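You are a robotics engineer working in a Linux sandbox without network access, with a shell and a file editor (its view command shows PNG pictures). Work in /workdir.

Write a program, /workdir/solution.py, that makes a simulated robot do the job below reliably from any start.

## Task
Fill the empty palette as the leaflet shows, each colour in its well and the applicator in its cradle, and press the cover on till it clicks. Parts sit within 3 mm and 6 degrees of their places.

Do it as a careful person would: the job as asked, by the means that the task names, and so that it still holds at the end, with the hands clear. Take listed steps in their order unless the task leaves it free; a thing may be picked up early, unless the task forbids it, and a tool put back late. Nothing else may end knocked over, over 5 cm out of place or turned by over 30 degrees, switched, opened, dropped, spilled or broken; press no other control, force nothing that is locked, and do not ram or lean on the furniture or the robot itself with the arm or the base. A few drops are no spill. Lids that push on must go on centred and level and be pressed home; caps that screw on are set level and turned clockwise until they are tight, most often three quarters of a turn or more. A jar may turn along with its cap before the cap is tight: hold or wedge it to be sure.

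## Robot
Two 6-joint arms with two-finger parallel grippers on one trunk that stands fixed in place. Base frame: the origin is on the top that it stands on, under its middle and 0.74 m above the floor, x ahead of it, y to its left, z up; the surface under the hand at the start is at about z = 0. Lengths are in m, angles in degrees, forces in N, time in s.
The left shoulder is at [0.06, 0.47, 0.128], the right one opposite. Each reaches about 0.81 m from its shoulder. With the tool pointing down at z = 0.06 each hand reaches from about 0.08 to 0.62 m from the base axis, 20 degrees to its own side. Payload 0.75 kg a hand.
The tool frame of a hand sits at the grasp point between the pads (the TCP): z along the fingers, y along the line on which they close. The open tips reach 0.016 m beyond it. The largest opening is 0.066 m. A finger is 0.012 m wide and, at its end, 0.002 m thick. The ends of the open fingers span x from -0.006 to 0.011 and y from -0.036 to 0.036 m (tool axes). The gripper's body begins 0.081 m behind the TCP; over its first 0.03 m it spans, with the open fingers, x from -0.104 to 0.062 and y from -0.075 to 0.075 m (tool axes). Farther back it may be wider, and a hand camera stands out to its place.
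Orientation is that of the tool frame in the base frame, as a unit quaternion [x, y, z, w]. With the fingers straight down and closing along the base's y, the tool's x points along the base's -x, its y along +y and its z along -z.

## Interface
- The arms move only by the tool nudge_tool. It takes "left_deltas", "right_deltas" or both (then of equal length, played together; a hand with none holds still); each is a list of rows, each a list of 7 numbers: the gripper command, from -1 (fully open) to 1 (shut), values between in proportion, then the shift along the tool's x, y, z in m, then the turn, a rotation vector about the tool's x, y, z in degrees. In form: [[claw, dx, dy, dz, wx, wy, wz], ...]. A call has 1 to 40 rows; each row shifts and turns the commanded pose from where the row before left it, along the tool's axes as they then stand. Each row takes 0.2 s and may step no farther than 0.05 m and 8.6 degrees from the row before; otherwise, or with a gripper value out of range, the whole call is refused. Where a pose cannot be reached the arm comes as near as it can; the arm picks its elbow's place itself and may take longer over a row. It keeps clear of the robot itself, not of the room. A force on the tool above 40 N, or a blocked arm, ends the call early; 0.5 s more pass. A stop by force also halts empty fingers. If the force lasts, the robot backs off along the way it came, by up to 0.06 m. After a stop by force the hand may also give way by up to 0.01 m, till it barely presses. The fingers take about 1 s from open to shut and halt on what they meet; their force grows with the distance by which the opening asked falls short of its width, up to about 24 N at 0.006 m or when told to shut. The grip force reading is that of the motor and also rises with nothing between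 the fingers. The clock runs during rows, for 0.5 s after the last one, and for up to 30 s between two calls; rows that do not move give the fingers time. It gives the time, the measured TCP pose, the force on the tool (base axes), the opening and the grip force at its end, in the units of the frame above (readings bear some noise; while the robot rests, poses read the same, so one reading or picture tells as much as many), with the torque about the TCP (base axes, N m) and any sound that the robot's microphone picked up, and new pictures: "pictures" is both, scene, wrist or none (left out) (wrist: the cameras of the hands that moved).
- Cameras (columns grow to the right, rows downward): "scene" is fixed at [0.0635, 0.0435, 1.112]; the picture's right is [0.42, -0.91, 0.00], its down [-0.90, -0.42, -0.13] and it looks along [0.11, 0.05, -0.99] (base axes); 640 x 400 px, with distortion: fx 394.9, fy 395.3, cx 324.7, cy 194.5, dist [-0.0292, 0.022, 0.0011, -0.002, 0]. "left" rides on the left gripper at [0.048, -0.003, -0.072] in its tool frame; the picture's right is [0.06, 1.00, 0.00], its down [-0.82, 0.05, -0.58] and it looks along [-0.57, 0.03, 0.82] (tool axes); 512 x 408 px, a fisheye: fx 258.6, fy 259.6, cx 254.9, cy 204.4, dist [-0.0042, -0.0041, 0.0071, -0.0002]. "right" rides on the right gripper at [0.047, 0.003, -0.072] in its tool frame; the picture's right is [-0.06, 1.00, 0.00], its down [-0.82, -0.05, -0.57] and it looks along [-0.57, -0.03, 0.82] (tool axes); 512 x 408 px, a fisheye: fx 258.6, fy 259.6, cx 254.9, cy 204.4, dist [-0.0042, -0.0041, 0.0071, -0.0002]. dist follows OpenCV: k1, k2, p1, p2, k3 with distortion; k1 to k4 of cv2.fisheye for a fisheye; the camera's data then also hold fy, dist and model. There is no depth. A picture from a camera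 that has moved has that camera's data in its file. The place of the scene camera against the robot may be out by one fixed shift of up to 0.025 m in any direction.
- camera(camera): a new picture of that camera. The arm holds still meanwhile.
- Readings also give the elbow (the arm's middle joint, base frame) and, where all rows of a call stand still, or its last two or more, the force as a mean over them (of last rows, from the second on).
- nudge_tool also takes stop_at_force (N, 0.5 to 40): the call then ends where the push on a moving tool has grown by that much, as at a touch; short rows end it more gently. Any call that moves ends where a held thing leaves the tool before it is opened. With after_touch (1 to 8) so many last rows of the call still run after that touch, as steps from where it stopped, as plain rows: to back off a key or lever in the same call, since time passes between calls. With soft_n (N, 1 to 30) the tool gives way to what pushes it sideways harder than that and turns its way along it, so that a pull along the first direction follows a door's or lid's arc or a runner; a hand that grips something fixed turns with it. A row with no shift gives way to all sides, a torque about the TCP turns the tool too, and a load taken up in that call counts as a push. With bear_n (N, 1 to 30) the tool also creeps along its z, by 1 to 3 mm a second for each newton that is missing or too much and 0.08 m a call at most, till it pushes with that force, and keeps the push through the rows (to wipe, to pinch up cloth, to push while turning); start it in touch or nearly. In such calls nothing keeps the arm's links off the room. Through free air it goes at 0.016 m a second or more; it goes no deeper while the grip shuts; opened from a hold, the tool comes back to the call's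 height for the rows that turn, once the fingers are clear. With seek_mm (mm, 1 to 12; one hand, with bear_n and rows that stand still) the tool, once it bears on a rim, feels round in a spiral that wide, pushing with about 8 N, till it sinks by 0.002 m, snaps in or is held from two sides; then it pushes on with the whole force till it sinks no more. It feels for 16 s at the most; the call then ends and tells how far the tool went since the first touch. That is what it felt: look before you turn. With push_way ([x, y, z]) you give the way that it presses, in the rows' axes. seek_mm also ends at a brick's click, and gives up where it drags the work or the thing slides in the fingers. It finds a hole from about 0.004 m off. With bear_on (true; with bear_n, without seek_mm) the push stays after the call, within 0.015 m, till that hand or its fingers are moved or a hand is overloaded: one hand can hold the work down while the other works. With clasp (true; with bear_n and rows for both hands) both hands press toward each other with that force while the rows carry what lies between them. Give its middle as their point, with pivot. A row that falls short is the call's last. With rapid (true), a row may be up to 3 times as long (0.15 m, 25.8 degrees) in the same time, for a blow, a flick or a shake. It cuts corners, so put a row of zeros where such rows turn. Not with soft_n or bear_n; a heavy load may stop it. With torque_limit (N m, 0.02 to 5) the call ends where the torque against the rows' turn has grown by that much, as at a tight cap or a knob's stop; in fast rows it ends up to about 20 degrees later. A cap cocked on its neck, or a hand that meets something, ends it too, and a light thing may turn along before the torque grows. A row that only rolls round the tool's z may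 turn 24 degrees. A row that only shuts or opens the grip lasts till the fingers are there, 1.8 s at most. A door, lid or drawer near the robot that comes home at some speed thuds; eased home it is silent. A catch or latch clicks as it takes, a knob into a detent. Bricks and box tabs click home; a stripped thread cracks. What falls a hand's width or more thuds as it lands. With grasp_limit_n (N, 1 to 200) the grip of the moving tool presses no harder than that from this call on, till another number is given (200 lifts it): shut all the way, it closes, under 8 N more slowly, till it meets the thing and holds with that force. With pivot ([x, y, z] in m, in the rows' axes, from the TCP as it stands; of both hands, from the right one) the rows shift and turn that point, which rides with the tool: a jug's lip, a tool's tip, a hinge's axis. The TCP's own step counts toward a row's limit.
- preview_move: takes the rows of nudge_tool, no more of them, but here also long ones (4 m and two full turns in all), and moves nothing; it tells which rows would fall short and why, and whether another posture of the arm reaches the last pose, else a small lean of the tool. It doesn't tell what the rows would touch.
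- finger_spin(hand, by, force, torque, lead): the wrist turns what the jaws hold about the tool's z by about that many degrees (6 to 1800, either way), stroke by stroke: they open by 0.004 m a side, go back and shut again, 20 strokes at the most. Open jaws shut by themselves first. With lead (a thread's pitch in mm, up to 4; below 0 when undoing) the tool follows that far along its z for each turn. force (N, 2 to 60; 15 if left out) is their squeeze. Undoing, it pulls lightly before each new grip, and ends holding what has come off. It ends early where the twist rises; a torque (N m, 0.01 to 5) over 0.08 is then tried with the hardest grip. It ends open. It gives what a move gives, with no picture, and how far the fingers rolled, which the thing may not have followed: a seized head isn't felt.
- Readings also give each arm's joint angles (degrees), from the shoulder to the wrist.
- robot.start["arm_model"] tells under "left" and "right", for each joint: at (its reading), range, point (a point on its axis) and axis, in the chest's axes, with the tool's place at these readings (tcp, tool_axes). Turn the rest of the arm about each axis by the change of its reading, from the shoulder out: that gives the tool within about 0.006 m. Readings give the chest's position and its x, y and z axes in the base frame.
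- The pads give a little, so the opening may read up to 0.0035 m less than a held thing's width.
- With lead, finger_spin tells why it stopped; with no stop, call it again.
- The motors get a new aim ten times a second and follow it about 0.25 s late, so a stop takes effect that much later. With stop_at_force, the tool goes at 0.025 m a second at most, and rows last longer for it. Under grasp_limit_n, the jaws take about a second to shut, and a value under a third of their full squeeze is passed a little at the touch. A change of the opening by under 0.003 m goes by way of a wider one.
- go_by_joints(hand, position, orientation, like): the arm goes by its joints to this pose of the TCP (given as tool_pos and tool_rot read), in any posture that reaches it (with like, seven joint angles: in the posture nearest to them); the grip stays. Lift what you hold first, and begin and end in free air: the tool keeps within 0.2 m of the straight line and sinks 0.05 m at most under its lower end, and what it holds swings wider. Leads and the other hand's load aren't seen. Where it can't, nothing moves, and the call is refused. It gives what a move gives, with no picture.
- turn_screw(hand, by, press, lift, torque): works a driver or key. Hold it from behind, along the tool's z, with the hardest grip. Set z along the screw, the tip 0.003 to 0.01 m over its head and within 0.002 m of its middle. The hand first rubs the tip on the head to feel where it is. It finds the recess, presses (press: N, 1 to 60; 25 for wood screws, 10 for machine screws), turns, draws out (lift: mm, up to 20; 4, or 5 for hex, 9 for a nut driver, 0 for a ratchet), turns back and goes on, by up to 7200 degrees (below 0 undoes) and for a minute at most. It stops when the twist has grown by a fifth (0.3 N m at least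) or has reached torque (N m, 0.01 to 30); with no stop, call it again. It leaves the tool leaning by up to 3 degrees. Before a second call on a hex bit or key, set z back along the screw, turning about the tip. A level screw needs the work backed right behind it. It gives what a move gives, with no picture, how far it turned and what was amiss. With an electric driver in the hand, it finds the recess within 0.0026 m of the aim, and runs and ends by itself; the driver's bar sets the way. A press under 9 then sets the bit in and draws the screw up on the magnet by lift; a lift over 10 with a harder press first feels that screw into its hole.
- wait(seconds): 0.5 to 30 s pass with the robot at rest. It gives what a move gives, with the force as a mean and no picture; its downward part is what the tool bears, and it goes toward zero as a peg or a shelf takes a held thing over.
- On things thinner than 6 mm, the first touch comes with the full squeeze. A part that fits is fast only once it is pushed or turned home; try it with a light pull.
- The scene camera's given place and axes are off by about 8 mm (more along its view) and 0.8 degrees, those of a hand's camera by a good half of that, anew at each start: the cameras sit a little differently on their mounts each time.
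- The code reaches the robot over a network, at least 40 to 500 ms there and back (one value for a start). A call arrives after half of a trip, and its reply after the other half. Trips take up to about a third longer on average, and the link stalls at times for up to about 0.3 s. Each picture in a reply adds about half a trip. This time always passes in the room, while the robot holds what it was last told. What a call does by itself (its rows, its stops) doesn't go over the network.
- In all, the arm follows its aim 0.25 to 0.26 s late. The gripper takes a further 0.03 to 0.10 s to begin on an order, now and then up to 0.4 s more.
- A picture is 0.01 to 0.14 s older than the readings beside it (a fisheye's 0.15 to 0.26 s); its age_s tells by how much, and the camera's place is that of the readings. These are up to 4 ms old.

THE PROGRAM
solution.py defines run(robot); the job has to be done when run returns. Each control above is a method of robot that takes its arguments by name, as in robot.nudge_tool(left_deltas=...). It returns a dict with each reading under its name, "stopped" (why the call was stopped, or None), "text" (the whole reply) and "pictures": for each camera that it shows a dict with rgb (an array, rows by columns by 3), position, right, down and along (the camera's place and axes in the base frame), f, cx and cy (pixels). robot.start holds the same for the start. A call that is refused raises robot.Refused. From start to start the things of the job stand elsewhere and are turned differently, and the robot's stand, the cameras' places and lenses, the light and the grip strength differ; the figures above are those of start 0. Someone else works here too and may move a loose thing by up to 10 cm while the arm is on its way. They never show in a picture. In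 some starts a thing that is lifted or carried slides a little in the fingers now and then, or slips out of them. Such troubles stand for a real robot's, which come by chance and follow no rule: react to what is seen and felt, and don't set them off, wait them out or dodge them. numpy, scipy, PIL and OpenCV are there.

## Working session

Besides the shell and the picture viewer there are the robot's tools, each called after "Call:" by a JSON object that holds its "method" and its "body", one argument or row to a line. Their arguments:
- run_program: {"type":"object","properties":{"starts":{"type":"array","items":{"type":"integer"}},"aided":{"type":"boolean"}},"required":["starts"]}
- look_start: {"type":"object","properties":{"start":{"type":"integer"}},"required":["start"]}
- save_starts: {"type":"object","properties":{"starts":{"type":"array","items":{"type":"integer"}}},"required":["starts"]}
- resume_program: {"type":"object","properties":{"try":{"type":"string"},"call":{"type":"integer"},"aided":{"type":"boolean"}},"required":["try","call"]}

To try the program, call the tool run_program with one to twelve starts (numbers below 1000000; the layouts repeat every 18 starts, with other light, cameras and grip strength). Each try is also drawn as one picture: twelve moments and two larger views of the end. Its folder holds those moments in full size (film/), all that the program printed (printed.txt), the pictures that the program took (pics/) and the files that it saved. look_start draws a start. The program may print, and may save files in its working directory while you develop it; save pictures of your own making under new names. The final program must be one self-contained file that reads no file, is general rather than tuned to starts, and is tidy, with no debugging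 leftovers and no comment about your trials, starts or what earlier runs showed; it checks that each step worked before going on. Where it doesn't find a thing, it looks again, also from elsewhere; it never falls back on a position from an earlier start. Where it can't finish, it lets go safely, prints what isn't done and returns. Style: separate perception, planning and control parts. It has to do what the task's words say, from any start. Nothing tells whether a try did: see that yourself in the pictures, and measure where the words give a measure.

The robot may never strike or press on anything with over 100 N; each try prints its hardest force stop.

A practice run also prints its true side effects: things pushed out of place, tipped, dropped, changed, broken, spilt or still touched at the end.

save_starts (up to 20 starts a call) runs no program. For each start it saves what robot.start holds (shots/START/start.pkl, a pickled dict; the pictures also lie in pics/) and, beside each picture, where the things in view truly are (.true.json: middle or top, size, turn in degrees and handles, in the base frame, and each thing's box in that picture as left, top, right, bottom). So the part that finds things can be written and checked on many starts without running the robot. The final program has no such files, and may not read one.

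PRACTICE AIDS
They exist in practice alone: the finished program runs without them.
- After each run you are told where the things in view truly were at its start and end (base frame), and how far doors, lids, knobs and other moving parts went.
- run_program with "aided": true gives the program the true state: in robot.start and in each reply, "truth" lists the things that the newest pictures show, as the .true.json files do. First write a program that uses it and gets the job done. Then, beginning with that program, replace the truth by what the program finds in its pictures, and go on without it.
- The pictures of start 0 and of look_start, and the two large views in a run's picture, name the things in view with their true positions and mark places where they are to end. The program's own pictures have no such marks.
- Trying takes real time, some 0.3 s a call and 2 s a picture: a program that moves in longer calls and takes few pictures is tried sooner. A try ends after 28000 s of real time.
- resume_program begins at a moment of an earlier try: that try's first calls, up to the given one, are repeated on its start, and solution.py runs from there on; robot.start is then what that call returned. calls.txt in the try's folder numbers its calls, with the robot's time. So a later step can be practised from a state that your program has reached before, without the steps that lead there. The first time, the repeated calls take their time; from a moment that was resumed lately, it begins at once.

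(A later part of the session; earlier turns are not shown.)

Call:
{"method": "run_program", "body": {
  "starts": [2,4,5,6,7,8],
  "aided": true
}}

```text
start 2: the program ran to its end; ended at 954 s after 352 calls; force stops 0; side effects: none; picture: runs/016_start2/film.png
truly, at the start (base frame, m): empty palette middle [0.362, -0.086, 0.009], turned 6.0 degrees; cream eyeshadow pan middle [0.266, 0.23, 0.011], turned 89.0 degrees; yellow eyeshadow pan middle [0.612, 0.246, 0.007], turned -126.0 degrees; orange eyeshadow pan middle [0.437, 0.177, 0.011], turned 76.0 degrees; red eyeshadow pan middle [0.541, 0.27, 0.007], turned -70.0 degrees; pink eyeshadow pan middle [0.482, 0.37, 0.007], turned 66.0 degrees; purple eyeshadow pan middle [0.379, 0.092, 0.011], turned 96.0 degrees; blue eyeshadow pan middle [0.179, 0.131, 0.007], turned -97.0 degrees; teal eyeshadow pan middle [0.162, 0.075, 0.007], turned -82.0 degrees; green eyeshadow pan middle [0.24, 0.367, 0.007], turned 11.0 degrees; brown eyeshadow pan middle [0.159, 0.235, 0.007], turned 75.0 degrees; grey eyeshadow pan middle [0.105, 0.197, 0.007], turned 103.0 degrees; black eyeshadow pan middle [0.248, 0.147, 0.011], turned 115.0 degrees; double-ended applicator middle [0.149, -0.23, 0.005], turned 172.0 degrees; clear palette cover middle [0.377, -0.351, 0.024], turned -88.0 degrees; gold eyeshadow pan middle [0.376, 0.283, 0.011], turned 90.0 degrees
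truly, at the end (base frame, m): empty palette middle [0.361, -0.079, 0.009], turned 5.0 degrees; cream eyeshadow pan middle [0.288, -0.032, 0.014], turned -25.0 degrees; yellow eyeshadow pan middle [0.334, -0.028, 0.014], turned -177.0 degrees; orange eyeshadow pan middle [0.38, -0.025, 0.014], turned 52.0 degrees; red eyeshadow pan middle [0.425, -0.021, 0.014], turned -20.0 degrees; pink eyeshadow pan middle [0.291, -0.073, 0.014], turned 146.0 degrees; purple eyeshadow pan middle [0.337, -0.07, 0.014], turned 101.0 degrees; blue eyeshadow pan middle [0.383, -0.066, 0.014], turned 73.0 degrees; teal eyeshadow pan middle [0.429, -0.062, 0.014], turned -137.0 degrees; green eyeshadow pan middle [0.294, -0.115, 0.014], turned 135.0 degrees; brown eyeshadow pan middle [0.339, -0.111, 0.014], turned -128.0 degrees; grey eyeshadow pan middle [0.386, -0.108, 0.014], turned 47.0 degrees; black eyeshadow pan middle [0.431, -0.105, 0.014], turned -16.0 degrees; double-ended applicator middle [0.364, -0.143, 0.017], turned -176.0 degrees; clear palette cover middle [0.361, -0.079, 0.025], turned 5.0 degrees; palette cover tray middle [0.349, -0.352, 0.005], turned -88.0 degrees
                                                                                                                                                                                                                                                                                                                                                                                                                                                                                                                                                                                                                                                                                                                                                                                                                                                                                                                                                                                                                                                                                                                                                                                                                                                         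                                                                                                                                                                                                                                                                                                                                                                                                                                                                                                                                                                                                                                                                                                                                                                                                                                              
SETBACKS
  715s #90 the applicator is not in the fingers
  792s #101 the cover does not sit in its place
  794s #102 the cover is not where it was
  798s #103 the cover is not where it was
  828s #110 the palette is not found
  849s #115 the palette is not found
  870s #120 the palette is not found
  883s #121 no hand can bring the cover to its place
  916s #128 the palette is not found
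  936s #133 the palette is not found
END t 953.6 cpu 58.847481153 looks 134 sends 341

start 4: the program ran to its end; ended at 835 s after 312 calls; force stops 0; side effects: none; picture: runs/016_start4/film.png
truly, at the start (base frame, m): empty palette middle [0.247, -0.021, 0.009], turned -85.0 degrees; cream eyeshadow pan middle [0.187, 0.221, 0.007], turned -110.0 degrees; yellow eyeshadow pan middle [0.461, 0.065, 0.007], turned 89.0 degrees; orange eyeshadow pan middle [0.209, 0.428, 0.007], turned 3.0 degrees; red eyeshadow pan middle [0.536, 0.258, 0.007], turned -15.0 degrees; pink eyeshadow pan middle [0.39, 0.076, 0.007], turned 117.0 degrees; purple eyeshadow pan middle [0.124, 0.209, 0.007], turned -77.0 degrees; blue eyeshadow pan middle [0.443, 0.276, 0.011], turned 165.0 degrees; teal eyeshadow pan middle [0.348, 0.413, 0.007], turned -43.0 degrees; green eyeshadow pan middle [0.401, -0.103, 0.007], turned -175.0 degrees; brown eyeshadow pan middle [0.16, 0.141, 0.007], turned -94.0 degrees; grey eyeshadow pan middle [0.378, 0.47, 0.007], turned -100.0 degrees; black eyeshadow pan middle [0.056, 0.177, 0.007], turned 180.0 degrees; double-ended applicator middle [0.248, -0.272, 0.009], turned -90.0 degrees; clear palette cover middle [0.373, -0.272, 0.024], turned -90.0 degrees; gold eyeshadow pan middle [0.376, 0.333, 0.011], turned 90.0 degrees
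truly, at the end (base frame, m): empty palette middle [0.246, -0.019, 0.009], turned -84.0 degrees; cream eyeshadow pan middle [0.292, 0.055, 0.014], turned -100.0 degrees; yellow eyeshadow pan middle [0.297, 0.009, 0.014], turned 110.0 degrees; orange eyeshadow pan middle [0.3, -0.036, 0.014], turned 84.0 degrees; red eyeshadow pan middle [0.305, -0.082, 0.014], turned 3.0 degrees; pink eyeshadow pan middle [0.249, 0.051, 0.014], turned 137.0 degrees; purple eyeshadow pan middle [0.254, 0.005, 0.014], turned 3.0 degrees; blue eyeshadow pan middle [0.259, -0.041, 0.014], turned -175.0 degrees; teal eyeshadow pan middle [0.263, -0.087, 0.014], turned 100.0 degrees; green eyeshadow pan middle [0.209, 0.047, 0.014], turned -109.0 degrees; brown eyeshadow pan middle [0.213, 0.001, 0.014], turned -149.0 degrees; grey eyeshadow pan middle [0.217, -0.045, 0.014], turned 145.0 degrees; black eyeshadow pan middle [0.221, -0.09, 0.014], turned 127.0 degrees; double-ended applicator middle [0.182, -0.024, 0.017], turned -84.0 degrees; clear palette cover middle [0.246, -0.019, 0.025], turned -84.0 degrees; gold eyeshadow pan middle [0.376, 0.333, 0.011], turned 90.0 degrees
                                                                                                                                                                                                                                                                                                                                                                                                                                                                                                                                                                                                                                                                                                                                                                                                                                                                                                                                                                                                                                                                                                                                                                                                                                                                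                                                                                                                                                                                                                                                                                                                                                                                                                                                                                                                                                                                                                                                                                                                                                                                                                                      
SETBACKS
  351s #52 the blue pan is not where it was
  669s #96 the cover does not sit in its place
  700s #103 the palette is not found
  719s #108 the palette is not found
  737s #113 the palette is not found
  749s #114 no hand can bring the cover to its place
  780s #121 the palette is not found
  799s #126 the palette is not found
  818s #131 the palette is not found
  829s #132 no hand can bring the cover to its place
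END t 834.9 cpu 59.872696157 looks 132 sends 306

start 5: the program ran to its end; ended at 878 s after 325 calls; force stops 0; side effects: none; picture: runs/016_start5/film.png
truly, at the start (base frame, m): empty palette middle [0.221, -0.034, 0.009], turned 175.0 degrees; cream eyeshadow pan middle [0.143, 0.21, 0.007], turned 45.0 degrees; yellow eyeshadow pan middle [0.219, 0.343, 0.011], turned 65.0 degrees; orange eyeshadow pan middle [0.075, 0.208, 0.007], turned 93.0 degrees; red eyeshadow pan middle [0.254, 0.285, 0.011], turned 50.0 degrees; pink eyeshadow pan middle [0.523, 0.306, 0.007], turned -4.0 degrees; purple eyeshadow pan middle [0.116, 0.148, 0.007], turned -166.0 degrees; blue eyeshadow pan middle [0.366, -0.013, 0.007], turned -175.0 degrees; teal eyeshadow pan middle [0.212, 0.199, 0.011], turned -69.0 degrees; green eyeshadow pan middle [0.237, 0.411, 0.007], turned -171.0 degrees; brown eyeshadow pan middle [0.319, 0.172, 0.011], turned 80.0 degrees; grey eyeshadow pan middle [0.425, 0.011, 0.007], turned -134.0 degrees; black eyeshadow pan middle [0.304, 0.089, 0.007], turned -108.0 degrees; double-ended applicator middle [0.067, -0.206, 0.005], turned -66.0 degrees; clear palette cover middle [0.317, -0.284, 0.024], turned -89.0 degrees; white eyeshadow pan middle [0.267, 0.214, 0.011], turned 90.0 degrees
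truly, at the end (base frame, m): empty palette middle [0.217, -0.028, 0.009], turned 175.0 degrees; cream eyeshadow pan middle [0.282, -0.086, 0.014], turned -21.0 degrees; yellow eyeshadow pan middle [0.235, -0.082, 0.014], turned -59.0 degrees; orange eyeshadow pan middle [0.19, -0.078, 0.014], turned -168.0 degrees; red eyeshadow pan middle [0.145, -0.075, 0.014], turned 119.0 degrees; pink eyeshadow pan middle [0.285, -0.044, 0.014], turned -7.0 degrees; purple eyeshadow pan middle [0.239, -0.04, 0.014], turned -80.0 degrees; blue eyeshadow pan middle [0.193, -0.038, 0.014], turned 137.0 degrees; teal eyeshadow pan middle [0.148, -0.034, 0.014], turned -27.0 degrees; green eyeshadow pan middle [0.289, -0.003, 0.014], turned -129.0 degrees; brown eyeshadow pan middle [0.243, 0.0, 0.014], turned 151.0 degrees; grey eyeshadow pan middle [0.197, 0.005, 0.014], turned 150.0 degrees; black eyeshadow pan middle [0.151, 0.009, 0.014], turned -146.0 degrees; double-ended applicator middle [0.224, 0.036, 0.017], turned 175.0 degrees; clear palette cover middle [0.217, -0.028, 0.025], turned -4.0 degrees; gold eyeshadow pan middle [0.326, 0.333, 0.011], turned 90.0 degrees
                                                                                                                                                                                                                                                                                                                                                                                                                                                                                                                                                                                                                                                                                                                                                                                                                                                                                                                                                                                                                                                                                                                                                                                                                                                             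                                                                                                                                                                                                                                                                                                                                                                                                                                                                                                                                                                                                                                                                                                                                                                                                                                                                                             
SETBACKS
  690s #94 the cover does not click
  712s #97 the cover does not sit in its place
  718s #99 the cover is not where it was
  752s #106 the palette is not found
  772s #111 the palette is not found
  793s #116 the palette is not found
  805s #117 no hand can bring the cover to its place
  839s #121 the cover does not click
  859s #126 the palette is not found
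END t 877.8 cpu 66.64059115100001 looks 127 sends 321

start 6: the program ran to its end; ended at 869 s after 339 calls; force stops 0; side effects: none; picture: runs/016_start6/film.png
truly, at the start (base frame, m): empty palette middle [0.345, -0.068, 0.009], turned -90.0 degrees; cream eyeshadow pan middle [0.55, 0.231, 0.007], turned -16.0 degrees; yellow eyeshadow pan middle [0.364, 0.405, 0.007], turned -30.0 degrees; orange eyeshadow pan middle [0.448, 0.199, 0.011], turned 131.0 degrees; red eyeshadow pan middle [0.62, 0.277, 0.007], turned 99.0 degrees; pink eyeshadow pan middle [0.441, 0.254, 0.011], turned 35.0 degrees; purple eyeshadow pan middle [0.229, -0.024, 0.007], turned -20.0 degrees; blue eyeshadow pan middle [0.157, 0.366, 0.007], turned 177.0 degrees; teal eyeshadow pan middle [0.087, 0.127, 0.007], turned 144.0 degrees; green eyeshadow pan middle [0.177, 0.037, 0.007], turned 175.0 degrees; brown eyeshadow pan middle [0.181, 0.262, 0.007], turned 0.0 degrees; grey eyeshadow pan middle [0.24, 0.204, 0.011], turned 88.0 degrees; black eyeshadow pan middle [0.475, 0.013, 0.007], turned -109.0 degrees; double-ended applicator middle [0.135, -0.153, 0.005], turned -123.0 degrees; clear palette cover middle [0.351, -0.371, 0.024], turned -91.0 degrees; white eyeshadow pan middle [0.317, 0.164, 0.011], turned 90.0 degrees
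truly, at the end (base frame, m): empty palette middle [0.346, -0.067, 0.009], turned -90.0 degrees; cream eyeshadow pan middle [0.399, 0.003, 0.014], turned -30.0 degrees; yellow eyeshadow pan middle [0.399, -0.044, 0.014], turned 61.0 degrees; orange eyeshadow pan middle [0.399, -0.089, 0.014], turned -65.0 degrees; red eyeshadow pan middle [0.398, -0.136, 0.014], turned 11.0 degrees; pink eyeshadow pan middle [0.357, 0.003, 0.014], turned -100.0 degrees; purple eyeshadow pan middle [0.356, -0.044, 0.014], turned -50.0 degrees; blue eyeshadow pan middle [0.356, -0.089, 0.014], turned 13.0 degrees; teal eyeshadow pan middle [0.357, -0.135, 0.014], turned -154.0 degrees; green eyeshadow pan middle [0.315, 0.002, 0.014], turned 159.0 degrees; brown eyeshadow pan middle [0.315, -0.044, 0.014], turned -135.0 degrees; grey eyeshadow pan middle [0.315, -0.089, 0.014], turned 40.0 degrees; black eyeshadow pan middle [0.315, -0.135, 0.014], turned -139.0 degrees; double-ended applicator middle [0.282, -0.066, 0.017], turned -90.0 degrees; clear palette cover middle [0.346, -0.067, 0.025], turned -90.0 degrees; palette cover tray middle [0.323, -0.371, 0.005], turned -91.0 degrees
                                                                                                                                                                                                                                                                                                                                                                                                                                                                                                                                                                                                                                                                                                                                                                                                                                                                                                                                                                                                                                                                                                                                                                                                                                                       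                                                                                                                                                                                                                                                                                                                                                                                                                                                                                                                                                                                                                                                                                                                                                                                                                                                                                                     
SETBACKS
  684s #97 the cover does not click
  703s #100 the cover does not sit in its place
  733s #107 the palette is not found
  751s #112 the palette is not found
  768s #117 the palette is not found
  780s #118 no hand can bring the cover to its place
  811s #125 the palette is not found
  830s #130 the palette is not found
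  853s #136 the palette is not found
END t 868.5 cpu 57.646413874000004 looks 137 sends 335

start 7: the program ran to its end; ended at 972 s after 375 calls; force stops 0; side effects: none; picture: runs/016_start7/film.png
truly, at the start (base frame, m): empty palette middle [0.345, -0.068, 0.009], turned -90.0 degrees; cream eyeshadow pan middle [0.206, 0.364, 0.007], turned 112.0 degrees; yellow eyeshadow pan middle [0.261, 0.418, 0.007], turned 18.0 degrees; orange eyeshadow pan middle [0.351, 0.339, 0.007], turned -113.0 degrees; red eyeshadow pan middle [0.04, 0.149, 0.007], turned -48.0 degrees; pink eyeshadow pan middle [0.168, 0.156, 0.007], turned 69.0 degrees; purple eyeshadow pan middle [0.443, 0.173, 0.011], turned 115.0 degrees; blue eyeshadow pan middle [0.388, 0.396, 0.007], turned 83.0 degrees; teal eyeshadow pan middle [0.381, 0.09, 0.011], turned -136.0 degrees; green eyeshadow pan middle [0.099, 0.209, 0.007], turned -111.0 degrees; brown eyeshadow pan middle [0.613, 0.189, 0.007], turned -121.0 degrees; grey eyeshadow pan middle [0.615, 0.259, 0.007], turned -48.0 degrees; black eyeshadow pan middle [0.241, 0.174, 0.011], turned -16.0 degrees; double-ended applicator middle [0.138, -0.16, 0.005], turned -54.0 degrees; clear palette cover middle [0.366, -0.365, 0.024], turned -83.0 degrees; gold eyeshadow pan middle [0.376, 0.283, 0.011], turned 90.0 degrees
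truly, at the end (base frame, m): empty palette middle [0.346, -0.065, 0.009], turned -90.0 degrees; cream eyeshadow pan middle [0.399, 0.005, 0.014], turned -142.0 degrees; yellow eyeshadow pan middle [0.399, -0.041, 0.014], turned 123.0 degrees; orange eyeshadow pan middle [0.399, -0.087, 0.014], turned 112.0 degrees; red eyeshadow pan middle [0.399, -0.134, 0.014], turned -6.0 degrees; pink eyeshadow pan middle [0.357, 0.004, 0.014], turned -20.0 degrees; purple eyeshadow pan middle [0.356, -0.041, 0.014], turned -170.0 degrees; blue eyeshadow pan middle [0.357, -0.087, 0.014], turned 25.0 degrees; teal eyeshadow pan middle [0.357, -0.133, 0.014], turned -120.0 degrees; green eyeshadow pan middle [0.315, 0.004, 0.014], turned -3.0 degrees; brown eyeshadow pan middle [0.315, -0.041, 0.014], turned -166.0 degrees; grey eyeshadow pan middle [0.315, -0.088, 0.014], turned -49.0 degrees; black eyeshadow pan middle [0.316, -0.134, 0.014], turned -92.0 degrees; double-ended applicator middle [0.282, -0.065, 0.017], turned -90.0 degrees; clear palette cover middle [0.346, -0.065, 0.025], turned -90.0 degrees; palette cover tray middle [0.338, -0.368, 0.005], turned -83.0 degrees
                                                                                                                                                                                                                                                                                                                                                                                                                                                                                                                                                                                                                                                                                                                                                                                                                                                                                                                                                                                                                                                                                                                                                                                                                                                      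                                                                                                                                                                                                                                                                                                                                                                                                                                                                                                                                                                                                                                                                                                                                                                                                                                                     
SETBACKS
  263s #39 the red pan does not sit in its place
  784s #105 the cover does not click
  804s #108 the cover does not sit in its place
  836s #115 the palette is not found
  854s #120 the palette is not found
  872s #125 the palette is not found
  883s #126 no hand can bring the cover to its place
  915s #133 the palette is not found
  935s #138 the palette is not found
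  956s #143 the palette is not found
END t 971.7 cpu 68.52115565599999 looks 144 sends 369

start 8: the program ran to its end; ended at 856 s after 325 calls; force stops 0; side effects: none; picture: runs/016_start8/film.png
truly, at the start (base frame, m): empty palette middle [0.311, -0.058, 0.009], turned 19.0 degrees; cream eyeshadow pan middle [0.368, 0.393, 0.007], turned 8.0 degrees; yellow eyeshadow pan middle [0.589, 0.157, 0.007], turned -91.0 degrees; orange eyeshadow pan middle [0.29, 0.225, 0.011], turned 33.0 degrees; red eyeshadow pan middle [0.444, 0.15, 0.011], turned 164.0 degrees; pink eyeshadow pan middle [0.484, -0.089, 0.007], turned 140.0 degrees; purple eyeshadow pan middle [0.263, 0.104, 0.011], turned -75.0 degrees; blue eyeshadow pan middle [0.266, 0.297, 0.011], turned 156.0 degrees; teal eyeshadow pan middle [0.563, 0.279, 0.007], turned 93.0 degrees; green eyeshadow pan middle [0.282, 0.378, 0.007], turned 74.0 degrees; brown eyeshadow pan middle [0.226, 0.401, 0.007], turned 76.0 degrees; grey eyeshadow pan middle [0.142, 0.046, 0.007], turned -179.0 degrees; black eyeshadow pan middle [0.116, 0.101, 0.007], turned -141.0 degrees; double-ended applicator middle [0.145, -0.233, 0.005], turned 159.0 degrees; clear palette cover middle [0.377, -0.324, 0.024], turned -91.0 degrees; palette cover tray middle [0.349, -0.324, 0.005], turned -91.0 degrees
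truly, at the end (base frame, m): empty palette middle [0.311, -0.055, 0.009], turned 19.0 degrees; cream eyeshadow pan middle [0.229, -0.027, 0.014], turned 42.0 degrees; yellow eyeshadow pan middle [0.272, -0.012, 0.014], turned 167.0 degrees; orange eyeshadow pan middle [0.316, 0.002, 0.014], turned 111.0 degrees; red eyeshadow pan middle [0.359, 0.017, 0.014], turned -163.0 degrees; pink eyeshadow pan middle [0.242, -0.067, 0.014], turned 82.0 degrees; purple eyeshadow pan middle [0.286, -0.052, 0.014], turned 153.0 degrees; blue eyeshadow pan middle [0.33, -0.038, 0.014], turned 143.0 degrees; teal eyeshadow pan middle [0.372, -0.023, 0.014], turned -9.0 degrees; green eyeshadow pan middle [0.256, -0.106, 0.014], turned -133.0 degrees; brown eyeshadow pan middle [0.299, -0.093, 0.014], turned 169.0 degrees; grey eyeshadow pan middle [0.343, -0.077, 0.014], turned 169.0 degrees; black eyeshadow pan middle [0.387, -0.063, 0.014], turned -170.0 degrees; double-ended applicator middle [0.331, -0.116, 0.017], turned -162.0 degrees; clear palette cover middle [0.311, -0.055, 0.025], turned 19.0 degrees; palette cover tray middle [0.349, -0.324, 0.005], turned -91.0 degrees
                                                                                                                                                                                                                                                                                                                                                                                                                                                                                                                                                                                                                                                                                                                                                                                                                                                                                                                                                                                                                                                                                                                                                                                                                                                        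                                                                                                                                                                                                                                                                                                                                                                                                                                                                                                                                                                                                                                                                                                                                                                                                                                                
SETBACKS
  226s #35 the red pan is not where it was
  685s #95 the palette is not where it was
  702s #97 the cover does not click
  723s #99 the cover does not click
  742s #100 no hand can bring the cover to its place
  746s #101 the cover is not where it was
  779s #106 the cover does not sit in its place
  785s #108 the cover is not where it was
  819s #115 the palette is not found
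  840s #120 the palette is not found
END t 855.8 cpu 55.455416547 looks 121 sends 320
```

```bash
cd /workdir; ls; wc -l src/*.py; ls runs | tail -20
```

```text
D.pkl
Ts.pkl
Ts2.pkl
build.py
cov.py
cov2.py
dev.py
e1.py
e2.py
ed.py
explib.py
g1.py
g2.py
g3.py
g4.py
g5.py
g6.py
g7.py
geo.py
h1.py
h10.py
h11.py
h12.py
h2.py
h3.py
h4.py
h5.py
h6.py
h7.py
h8.py
h9.py
i1.py
i2.py
i3.py
j1.py
j2.py
j3.py
k1.py
k2.py
k3.py
k4.py
k5.py
k6.py
k7.py
k8.py
mont.py
pics
plot.py
runs
shots
solution.py
src
src_old
start0
t1.py
t2.py
t3.py
t4.py
trk.py
trk2.py
truth.py
v
vl.py
x1.py
x2.py
x3.py
x_log.py
x_tip.py
  204 src/a_head.py
  137 src/b_see.py
  257 src/b_sf.py
   72 src/b_t.py
   80 src/b_u.py
  174 src/c_model.py
  177 src/c_table.py
  171 src/c_tparts.py
  274 src/d_plan.py
  136 src/e_control.py
  305 src/f_job.py
 1987 total
011_start107
011_start108
011_start109
011_start110
011_start111
011_start112
011_start113
011_start114
012_start1
013_start1
014_start1
015_start2
015_start3
015_start4
016_start2
016_start4
016_start5
016_start6
016_start7
016_start8
```

```bash
cd /workdir; cat src/f_job.py
```

```text
# ----------------------------------------------------------------------------------------------
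# The job
# ----------------------------------------------------------------------------------------------

TRIES = 9


@dataclass
class Load:
    """A part in a hand: its pose in the hand's frame, and where it was taken from."""
    part: Part
    grip: Grip
    in_hand: np.ndarray
    origin: np.ndarray
    misses: int = 0

    def hand_for(self, pose):
        return pose @ inv(self.in_hand)


class Job:
    def __init__(self, robot):
        self.calibration = Calibration(robot.start)
        self.table = Table(self.calibration)
        self.planner = Planner(self.table)
        self.arms = {side: Arm(robot, side, self.calibration) for side in SIDES}
        self.arm, self.load = self.arms["left"], None
        self.surveys = 0
        self.todo = ["the pans", "the applicator", "the cover"]

    def do(self):
        self.persist(self.survey)
        shades = self.persist(self.read_leaflet)
        parts = [PanPart(self.table, well, shade) for well, shade in enumerate(shades)]
        parts += [ApplicatorPart(self.table), CoverPart(self.table)]
        self.todo = [part.name for part in parts]
        for part in parts:
            self.persist(self.install, part)
            self.todo.remove(part.name)

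    def persist(self, step, *arguments):
        """Try a step until it works."""
        for tries_left in reversed(range(TRIES)):
            try:
                self.recover()
                return step(*arguments)
            except Setback as setback:
                print(f"Setback: {setback}")
                if not tries_left:
                    raise

    # Moving and looking

    def use(self, side):
        """Make this the working arm; the other one gets out of its way."""
        if side != self.arm.side:
            self.park()
            self.arm = self.arms[side]

    def park(self):
        self.arm.follow(self.route(high_pose(*REST[self.arm.side])))

    def route(self, goal):
        load = [self.load.part.outline(self.load.in_hand)] if self.load else []
        return self.planner.route(self.arm.side, self.arm.joints, goal, load)

    def view_from(self, goal):
        view = self.arm.view(self.route(goal))
        self.check_load()
        return view

    def see_palette(self, view, search=False):
        """The palette's pose for the hand that took this view, or None; tunes the arm on it."""
        fit = self.table.see_palette(view, self.hidden_by_load(), search)
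        return self.calibration.observe(view, *fit) if fit else None

    def hidden_by_load(self):
        return self.load.part.hides(self.arm.hand @ self.load.in_hand) if self.load else None

    def survey(self):
        """Look the whole table over, tune the arms on the palette and note where all things lie."""
        views, repeat, self.surveys = {}, self.surveys, self.surveys + 1
        for side in SIDES:
            self.use(side)
            self.arm.set_opening(FULL_OPENING)
            views[side] = [self.view_from(pose) for pose in self.planner.survey(side, repeat)]
            if side not in self.calibration.tuned and not self.calibration.take_mount(views[side]):
                raise Setback(f"the {side} fingers do not show in their camera")
        if not [view for side in SIDES for view in views[side] if self.see_palette(view, True) is not None]:
            raise Setback("the palette does not show")
        for side in reversed(SIDES):
            self.use(side)
            close = [self.find_palette([(0.11, -50), (0.13, -20), (0.16, 0)]),
                     self.find_palette([(0.085, 50), (0.12, 30), (0.16, 0)])]
            self.calibration.take_cast(views[side] + close)
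            views[side] += close
        self.table.take_survey([self.calibration.picture(view) for side in SIDES for view in views[side]])

    def find_palette(self, ways):
        """Look for the palette around where it was; gives the view that shows it."""
        for pose in self.planner.lookouts(self.arm.side, self.table.palette[:3, 3], ways):
            view = self.view_from(pose)
            if self.see_palette(view, search=True) is not None:
                return view
        raise Setback("the palette is not found")

    def read_leaflet(self):
        if self.table.leaflet is not None:
            self.use("right")
            for pose in self.planner.reading_poses():
                shades = read_leaflet(self.calibration.picture(self.view_from(pose)), self.table.leaflet)
                if shades:
                    return shades
        self.survey()
        raise Setback("the leaflet cannot be read")

    def search(self, part, around):
        """Look for a part that is not where it was: first nearby, then everywhere."""
        if around is not None:
            self.use(self.planner.nearer_side(around))
            self.arm.set_opening(FULL_OPENING)
            for pose in self.planner.lookouts(self.arm.side, around, [(0.15, 0), (0.15, -70), (0.15, 70)]):
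                if part.spot(self.calibration.picture(self.view_from(pose))) is not None:
                    return
        self.survey()

    # Handling

    def install(self, part):
        """Bring a part to its seat, by way of spots on the table where one grip will not do."""
        for _ in range(4):
            load = self.load
            source = self.arm.hand @ load.in_hand if load else part.pose()
            if source is None:
                self.survey()
                raise Setback(f"{part.name} is not found")
            plan = self.planner.relay if load and load.misses >= 3 else self.planner.move
            move = plan(part, source, load and load.grip, self.arm.side)
            if move is None:
                self.put_back() if load else self.survey()
                raise Setback(f"no hand can bring {part.name} to its place")
            if not load:
                self.pick(part, source, move.grip)
            if move.spot is None:
                return self.seat(move.spin)
            self.set_down(move.spot @ flat(0, 0, move.spin))
        raise Setback(f"{part.name} does not get to its place")

    def sight(self, part, expected, grip):
        """Come down over a part, looking twice on the way; gives its pose as this hand will meet it."""
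        arm, (high, low) = self.arm, part.pick_looks
        arm.set_opening(FULL_OPENING)
        lookout = self.planner.stepped_back(arm.side, grip.hand(expected), high)
        first = self.calibration.picture(self.view_from(lookout))
        spotted = part.spot(first)
        if spotted is None:
            self.search(part, expected[:3, 3])
        elif not far_apart(spotted, expected) and (rough := part.refine(first, spotted)) is not None:
            arm.set_opening(part.openings[0])
            above = [shifted(grip.hand(rough), height * UP) for height in ((high + low) / 2, low)]
            second = self.calibration.picture(arm.view(arm.path(*above)))
            pose = part.refine(second, rough)
            if pose is not None and not far_apart(pose, rough):
                return rigid(pose[:3, :3], triangulate(first.eye, rough[:3, 3], second.eye, pose[:3, 3]))
        raise Setback(f"{part.name} is not where it was")

    def pick(self, part, expected, grip):
        self.use(grip.side)
        arm = self.arm
        self.planner.failed_hands.append(grip.hand(expected))
        pose = self.sight(part, expected, grip)
        hand = grip.hand(pose)
        arm.go(hand, within=0.0015, tries=3)
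        if norm(gap(hand, arm.hand)[:3]) > 0.004:
            raise Setback(f"the fingers do not get down to {part.name}")
        arm.close(part.squeeze)
        in_hand = inv(arm.hand) @ pose
        in_hand[1, 3] = 0.0
        self.load = Load(part, grip, in_hand, pose)
        part.note_taken()
        self.check_load()
        arm.rise(0.022)
        self.check_load()
        self.planner.failed_hands.pop()

    def check_load(self):
        if self.load and abs(self.arm.opening - self.load.part.width) > 0.004:
            raise Setback(f"{self.load.part.name} is not in the fingers")

    def see_load(self, view):
        """Note how the part sits in the fingers by now."""
        load, hand = self.load, self.arm.hand
        picture = self.calibration.picture(view, fingers_hidden=isinstance(load.part, CoverPart))
        pose = load.part.refine_held(picture, hand @ load.in_hand)
        if pose is not None:
            load.in_hand = inv(hand) @ pose

    def seat(self, spin):
        """Put the part in hand into its place in the palette, and check it."""
        arm, load, part = self.arm, self.load, self.load.part
        load.misses += 1
        place = part.place @ flat(0, 0, spin)
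        seat = self.table.palette @ place
        for height in part.place_looks:
            above = shifted(load.hand_for(seat), height * UP)
            view = self.view_from(above) if height == part.place_looks[0] else arm.view(arm.path(above, step=0.01))
            self.check_load()
            self.see_load(view)
            palette = self.see_palette(view)
            if palette is None or norm(gap(palette @ place, seat)[:2]) > 0.012:
                self.planner.failed_hands.append(above)
                self.find_palette([(0.11, 0), (0.13, -50), (0.13, 50), (0.17, 0)])
                raise Setback("the palette is not where it was")
            seat = palette @ place
        hand = load.hand_for(seat)
        arm.go(shifted(hand, height * UP), within=0.001)
        self.press_cover(hand) if isinstance(part, CoverPart) else self.press_in(hand)
        self.let_go(part.note_seated)
        self.check_seated(part, place, hand)

    def press_in(self, hand):
        self.arm.lower(shifted(hand, -0.002 * UP))
        if self.arm.hand[2, 3] > hand[2, 3] + 0.009:
            raise Setback(f"{self.load.part.name} does not go in")

    def press_cover(self, hand):
        self.arm.lower(hand)
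        for _ in range(6):
            if self.arm.heard("snap"):
                return self.arm.push(0.004)
            self.arm.push(0.004)
        raise Setback("the cover does not click")

    def let_go(self, note):
        arm, part = self.arm, self.load.part
        self.load = None
        note()
        arm.open(part.openings[1])
        arm.rise(0.025)

    def inspect(self, part, place):
        """How the part sits against its place, or None; looks from more sides while in doubt."""
        self.arm.set_opening(FULL_OPENING)
        pictures, pose = [], None
        for lookout in self.planner.inspections(self.arm.side, self.arm.hand, (self.table.palette @ place)[:3, 3]):
            view = self.view_from(lookout)
            palette = self.see_palette(view)
            if palette is not None:
                pictures.append(self.calibration.picture(view))
                pictures[-1].pose = inv(palette @ place) @ pictures[-1].pose
                pose = part.see_seated(pictures)
                if pose is not None and part.misfit(pose) < 0.35 * len(pictures):
                    break
        return pose

    def check_seated(self, part, place, hand):
        pose = self.inspect(part, place)
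        if pose is None:
            self.find_palette([(0.11, 0), (0.13, -50), (0.13, 50), (0.17, 0)])
            pose = self.inspect(part, place)
        if pose is None or part.misfit(pose) > 1:
            self.planner.failed_hands.append(hand)
            part.note_loose(self.table.palette @ place @ (np.eye(4) if pose is None else pose))
            raise Setback(f"{part.name} does not sit in its place")

    def set_down(self, pose):
        """Stand the part in hand on the table."""
        arm, load = self.arm, self.load
        self.see_load(self.view_from(shifted(load.hand_for(pose), 0.03 * UP)))
        arm.go(shifted(load.hand_for(pose), 0.008 * UP), within=0.003)
        arm.lower(shifted(load.hand_for(pose), -0.003 * UP))
        self.let_go(lambda: load.part.note_loose(load.part.resting(arm.hand @ load.in_hand)))

    def put_back(self):
        self.set_down(self.load.origin)

    def recover(self):
        """Note where a part that left the fingers must be, and lift the hand clear."""
        arm, load = self.arm, self.load
        if load and abs(arm.opening - load.part.width) > 0.004:
            self.load = None
            load.part.note_loose(load.part.resting(arm.hand @ load.in_hand))
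            arm.open(max(load.part.openings[1], arm.opening + 0.006))
        if arm.hand[2, 3] < 0.055:
            arm.rise(0.065 - arm.hand[2, 3])

    def finish(self):
        """Leave the hands empty and clear of the things."""
        if self.load:
            self.put_back()
        self.arm.set_opening(FULL_OPENING)
        self.park()


def run(robot):
    job = Job(robot)
    try:
        job.do()
    except (Setback, robot.Refused) as trouble:
        print(f"Giving up ({trouble}). Not done: {', '.join(job.todo)}.")
    try:
        job.persist(job.finish)
    except (Setback, robot.Refused) as trouble:
        print(f"The hand could not be withdrawn ({trouble}).")
```

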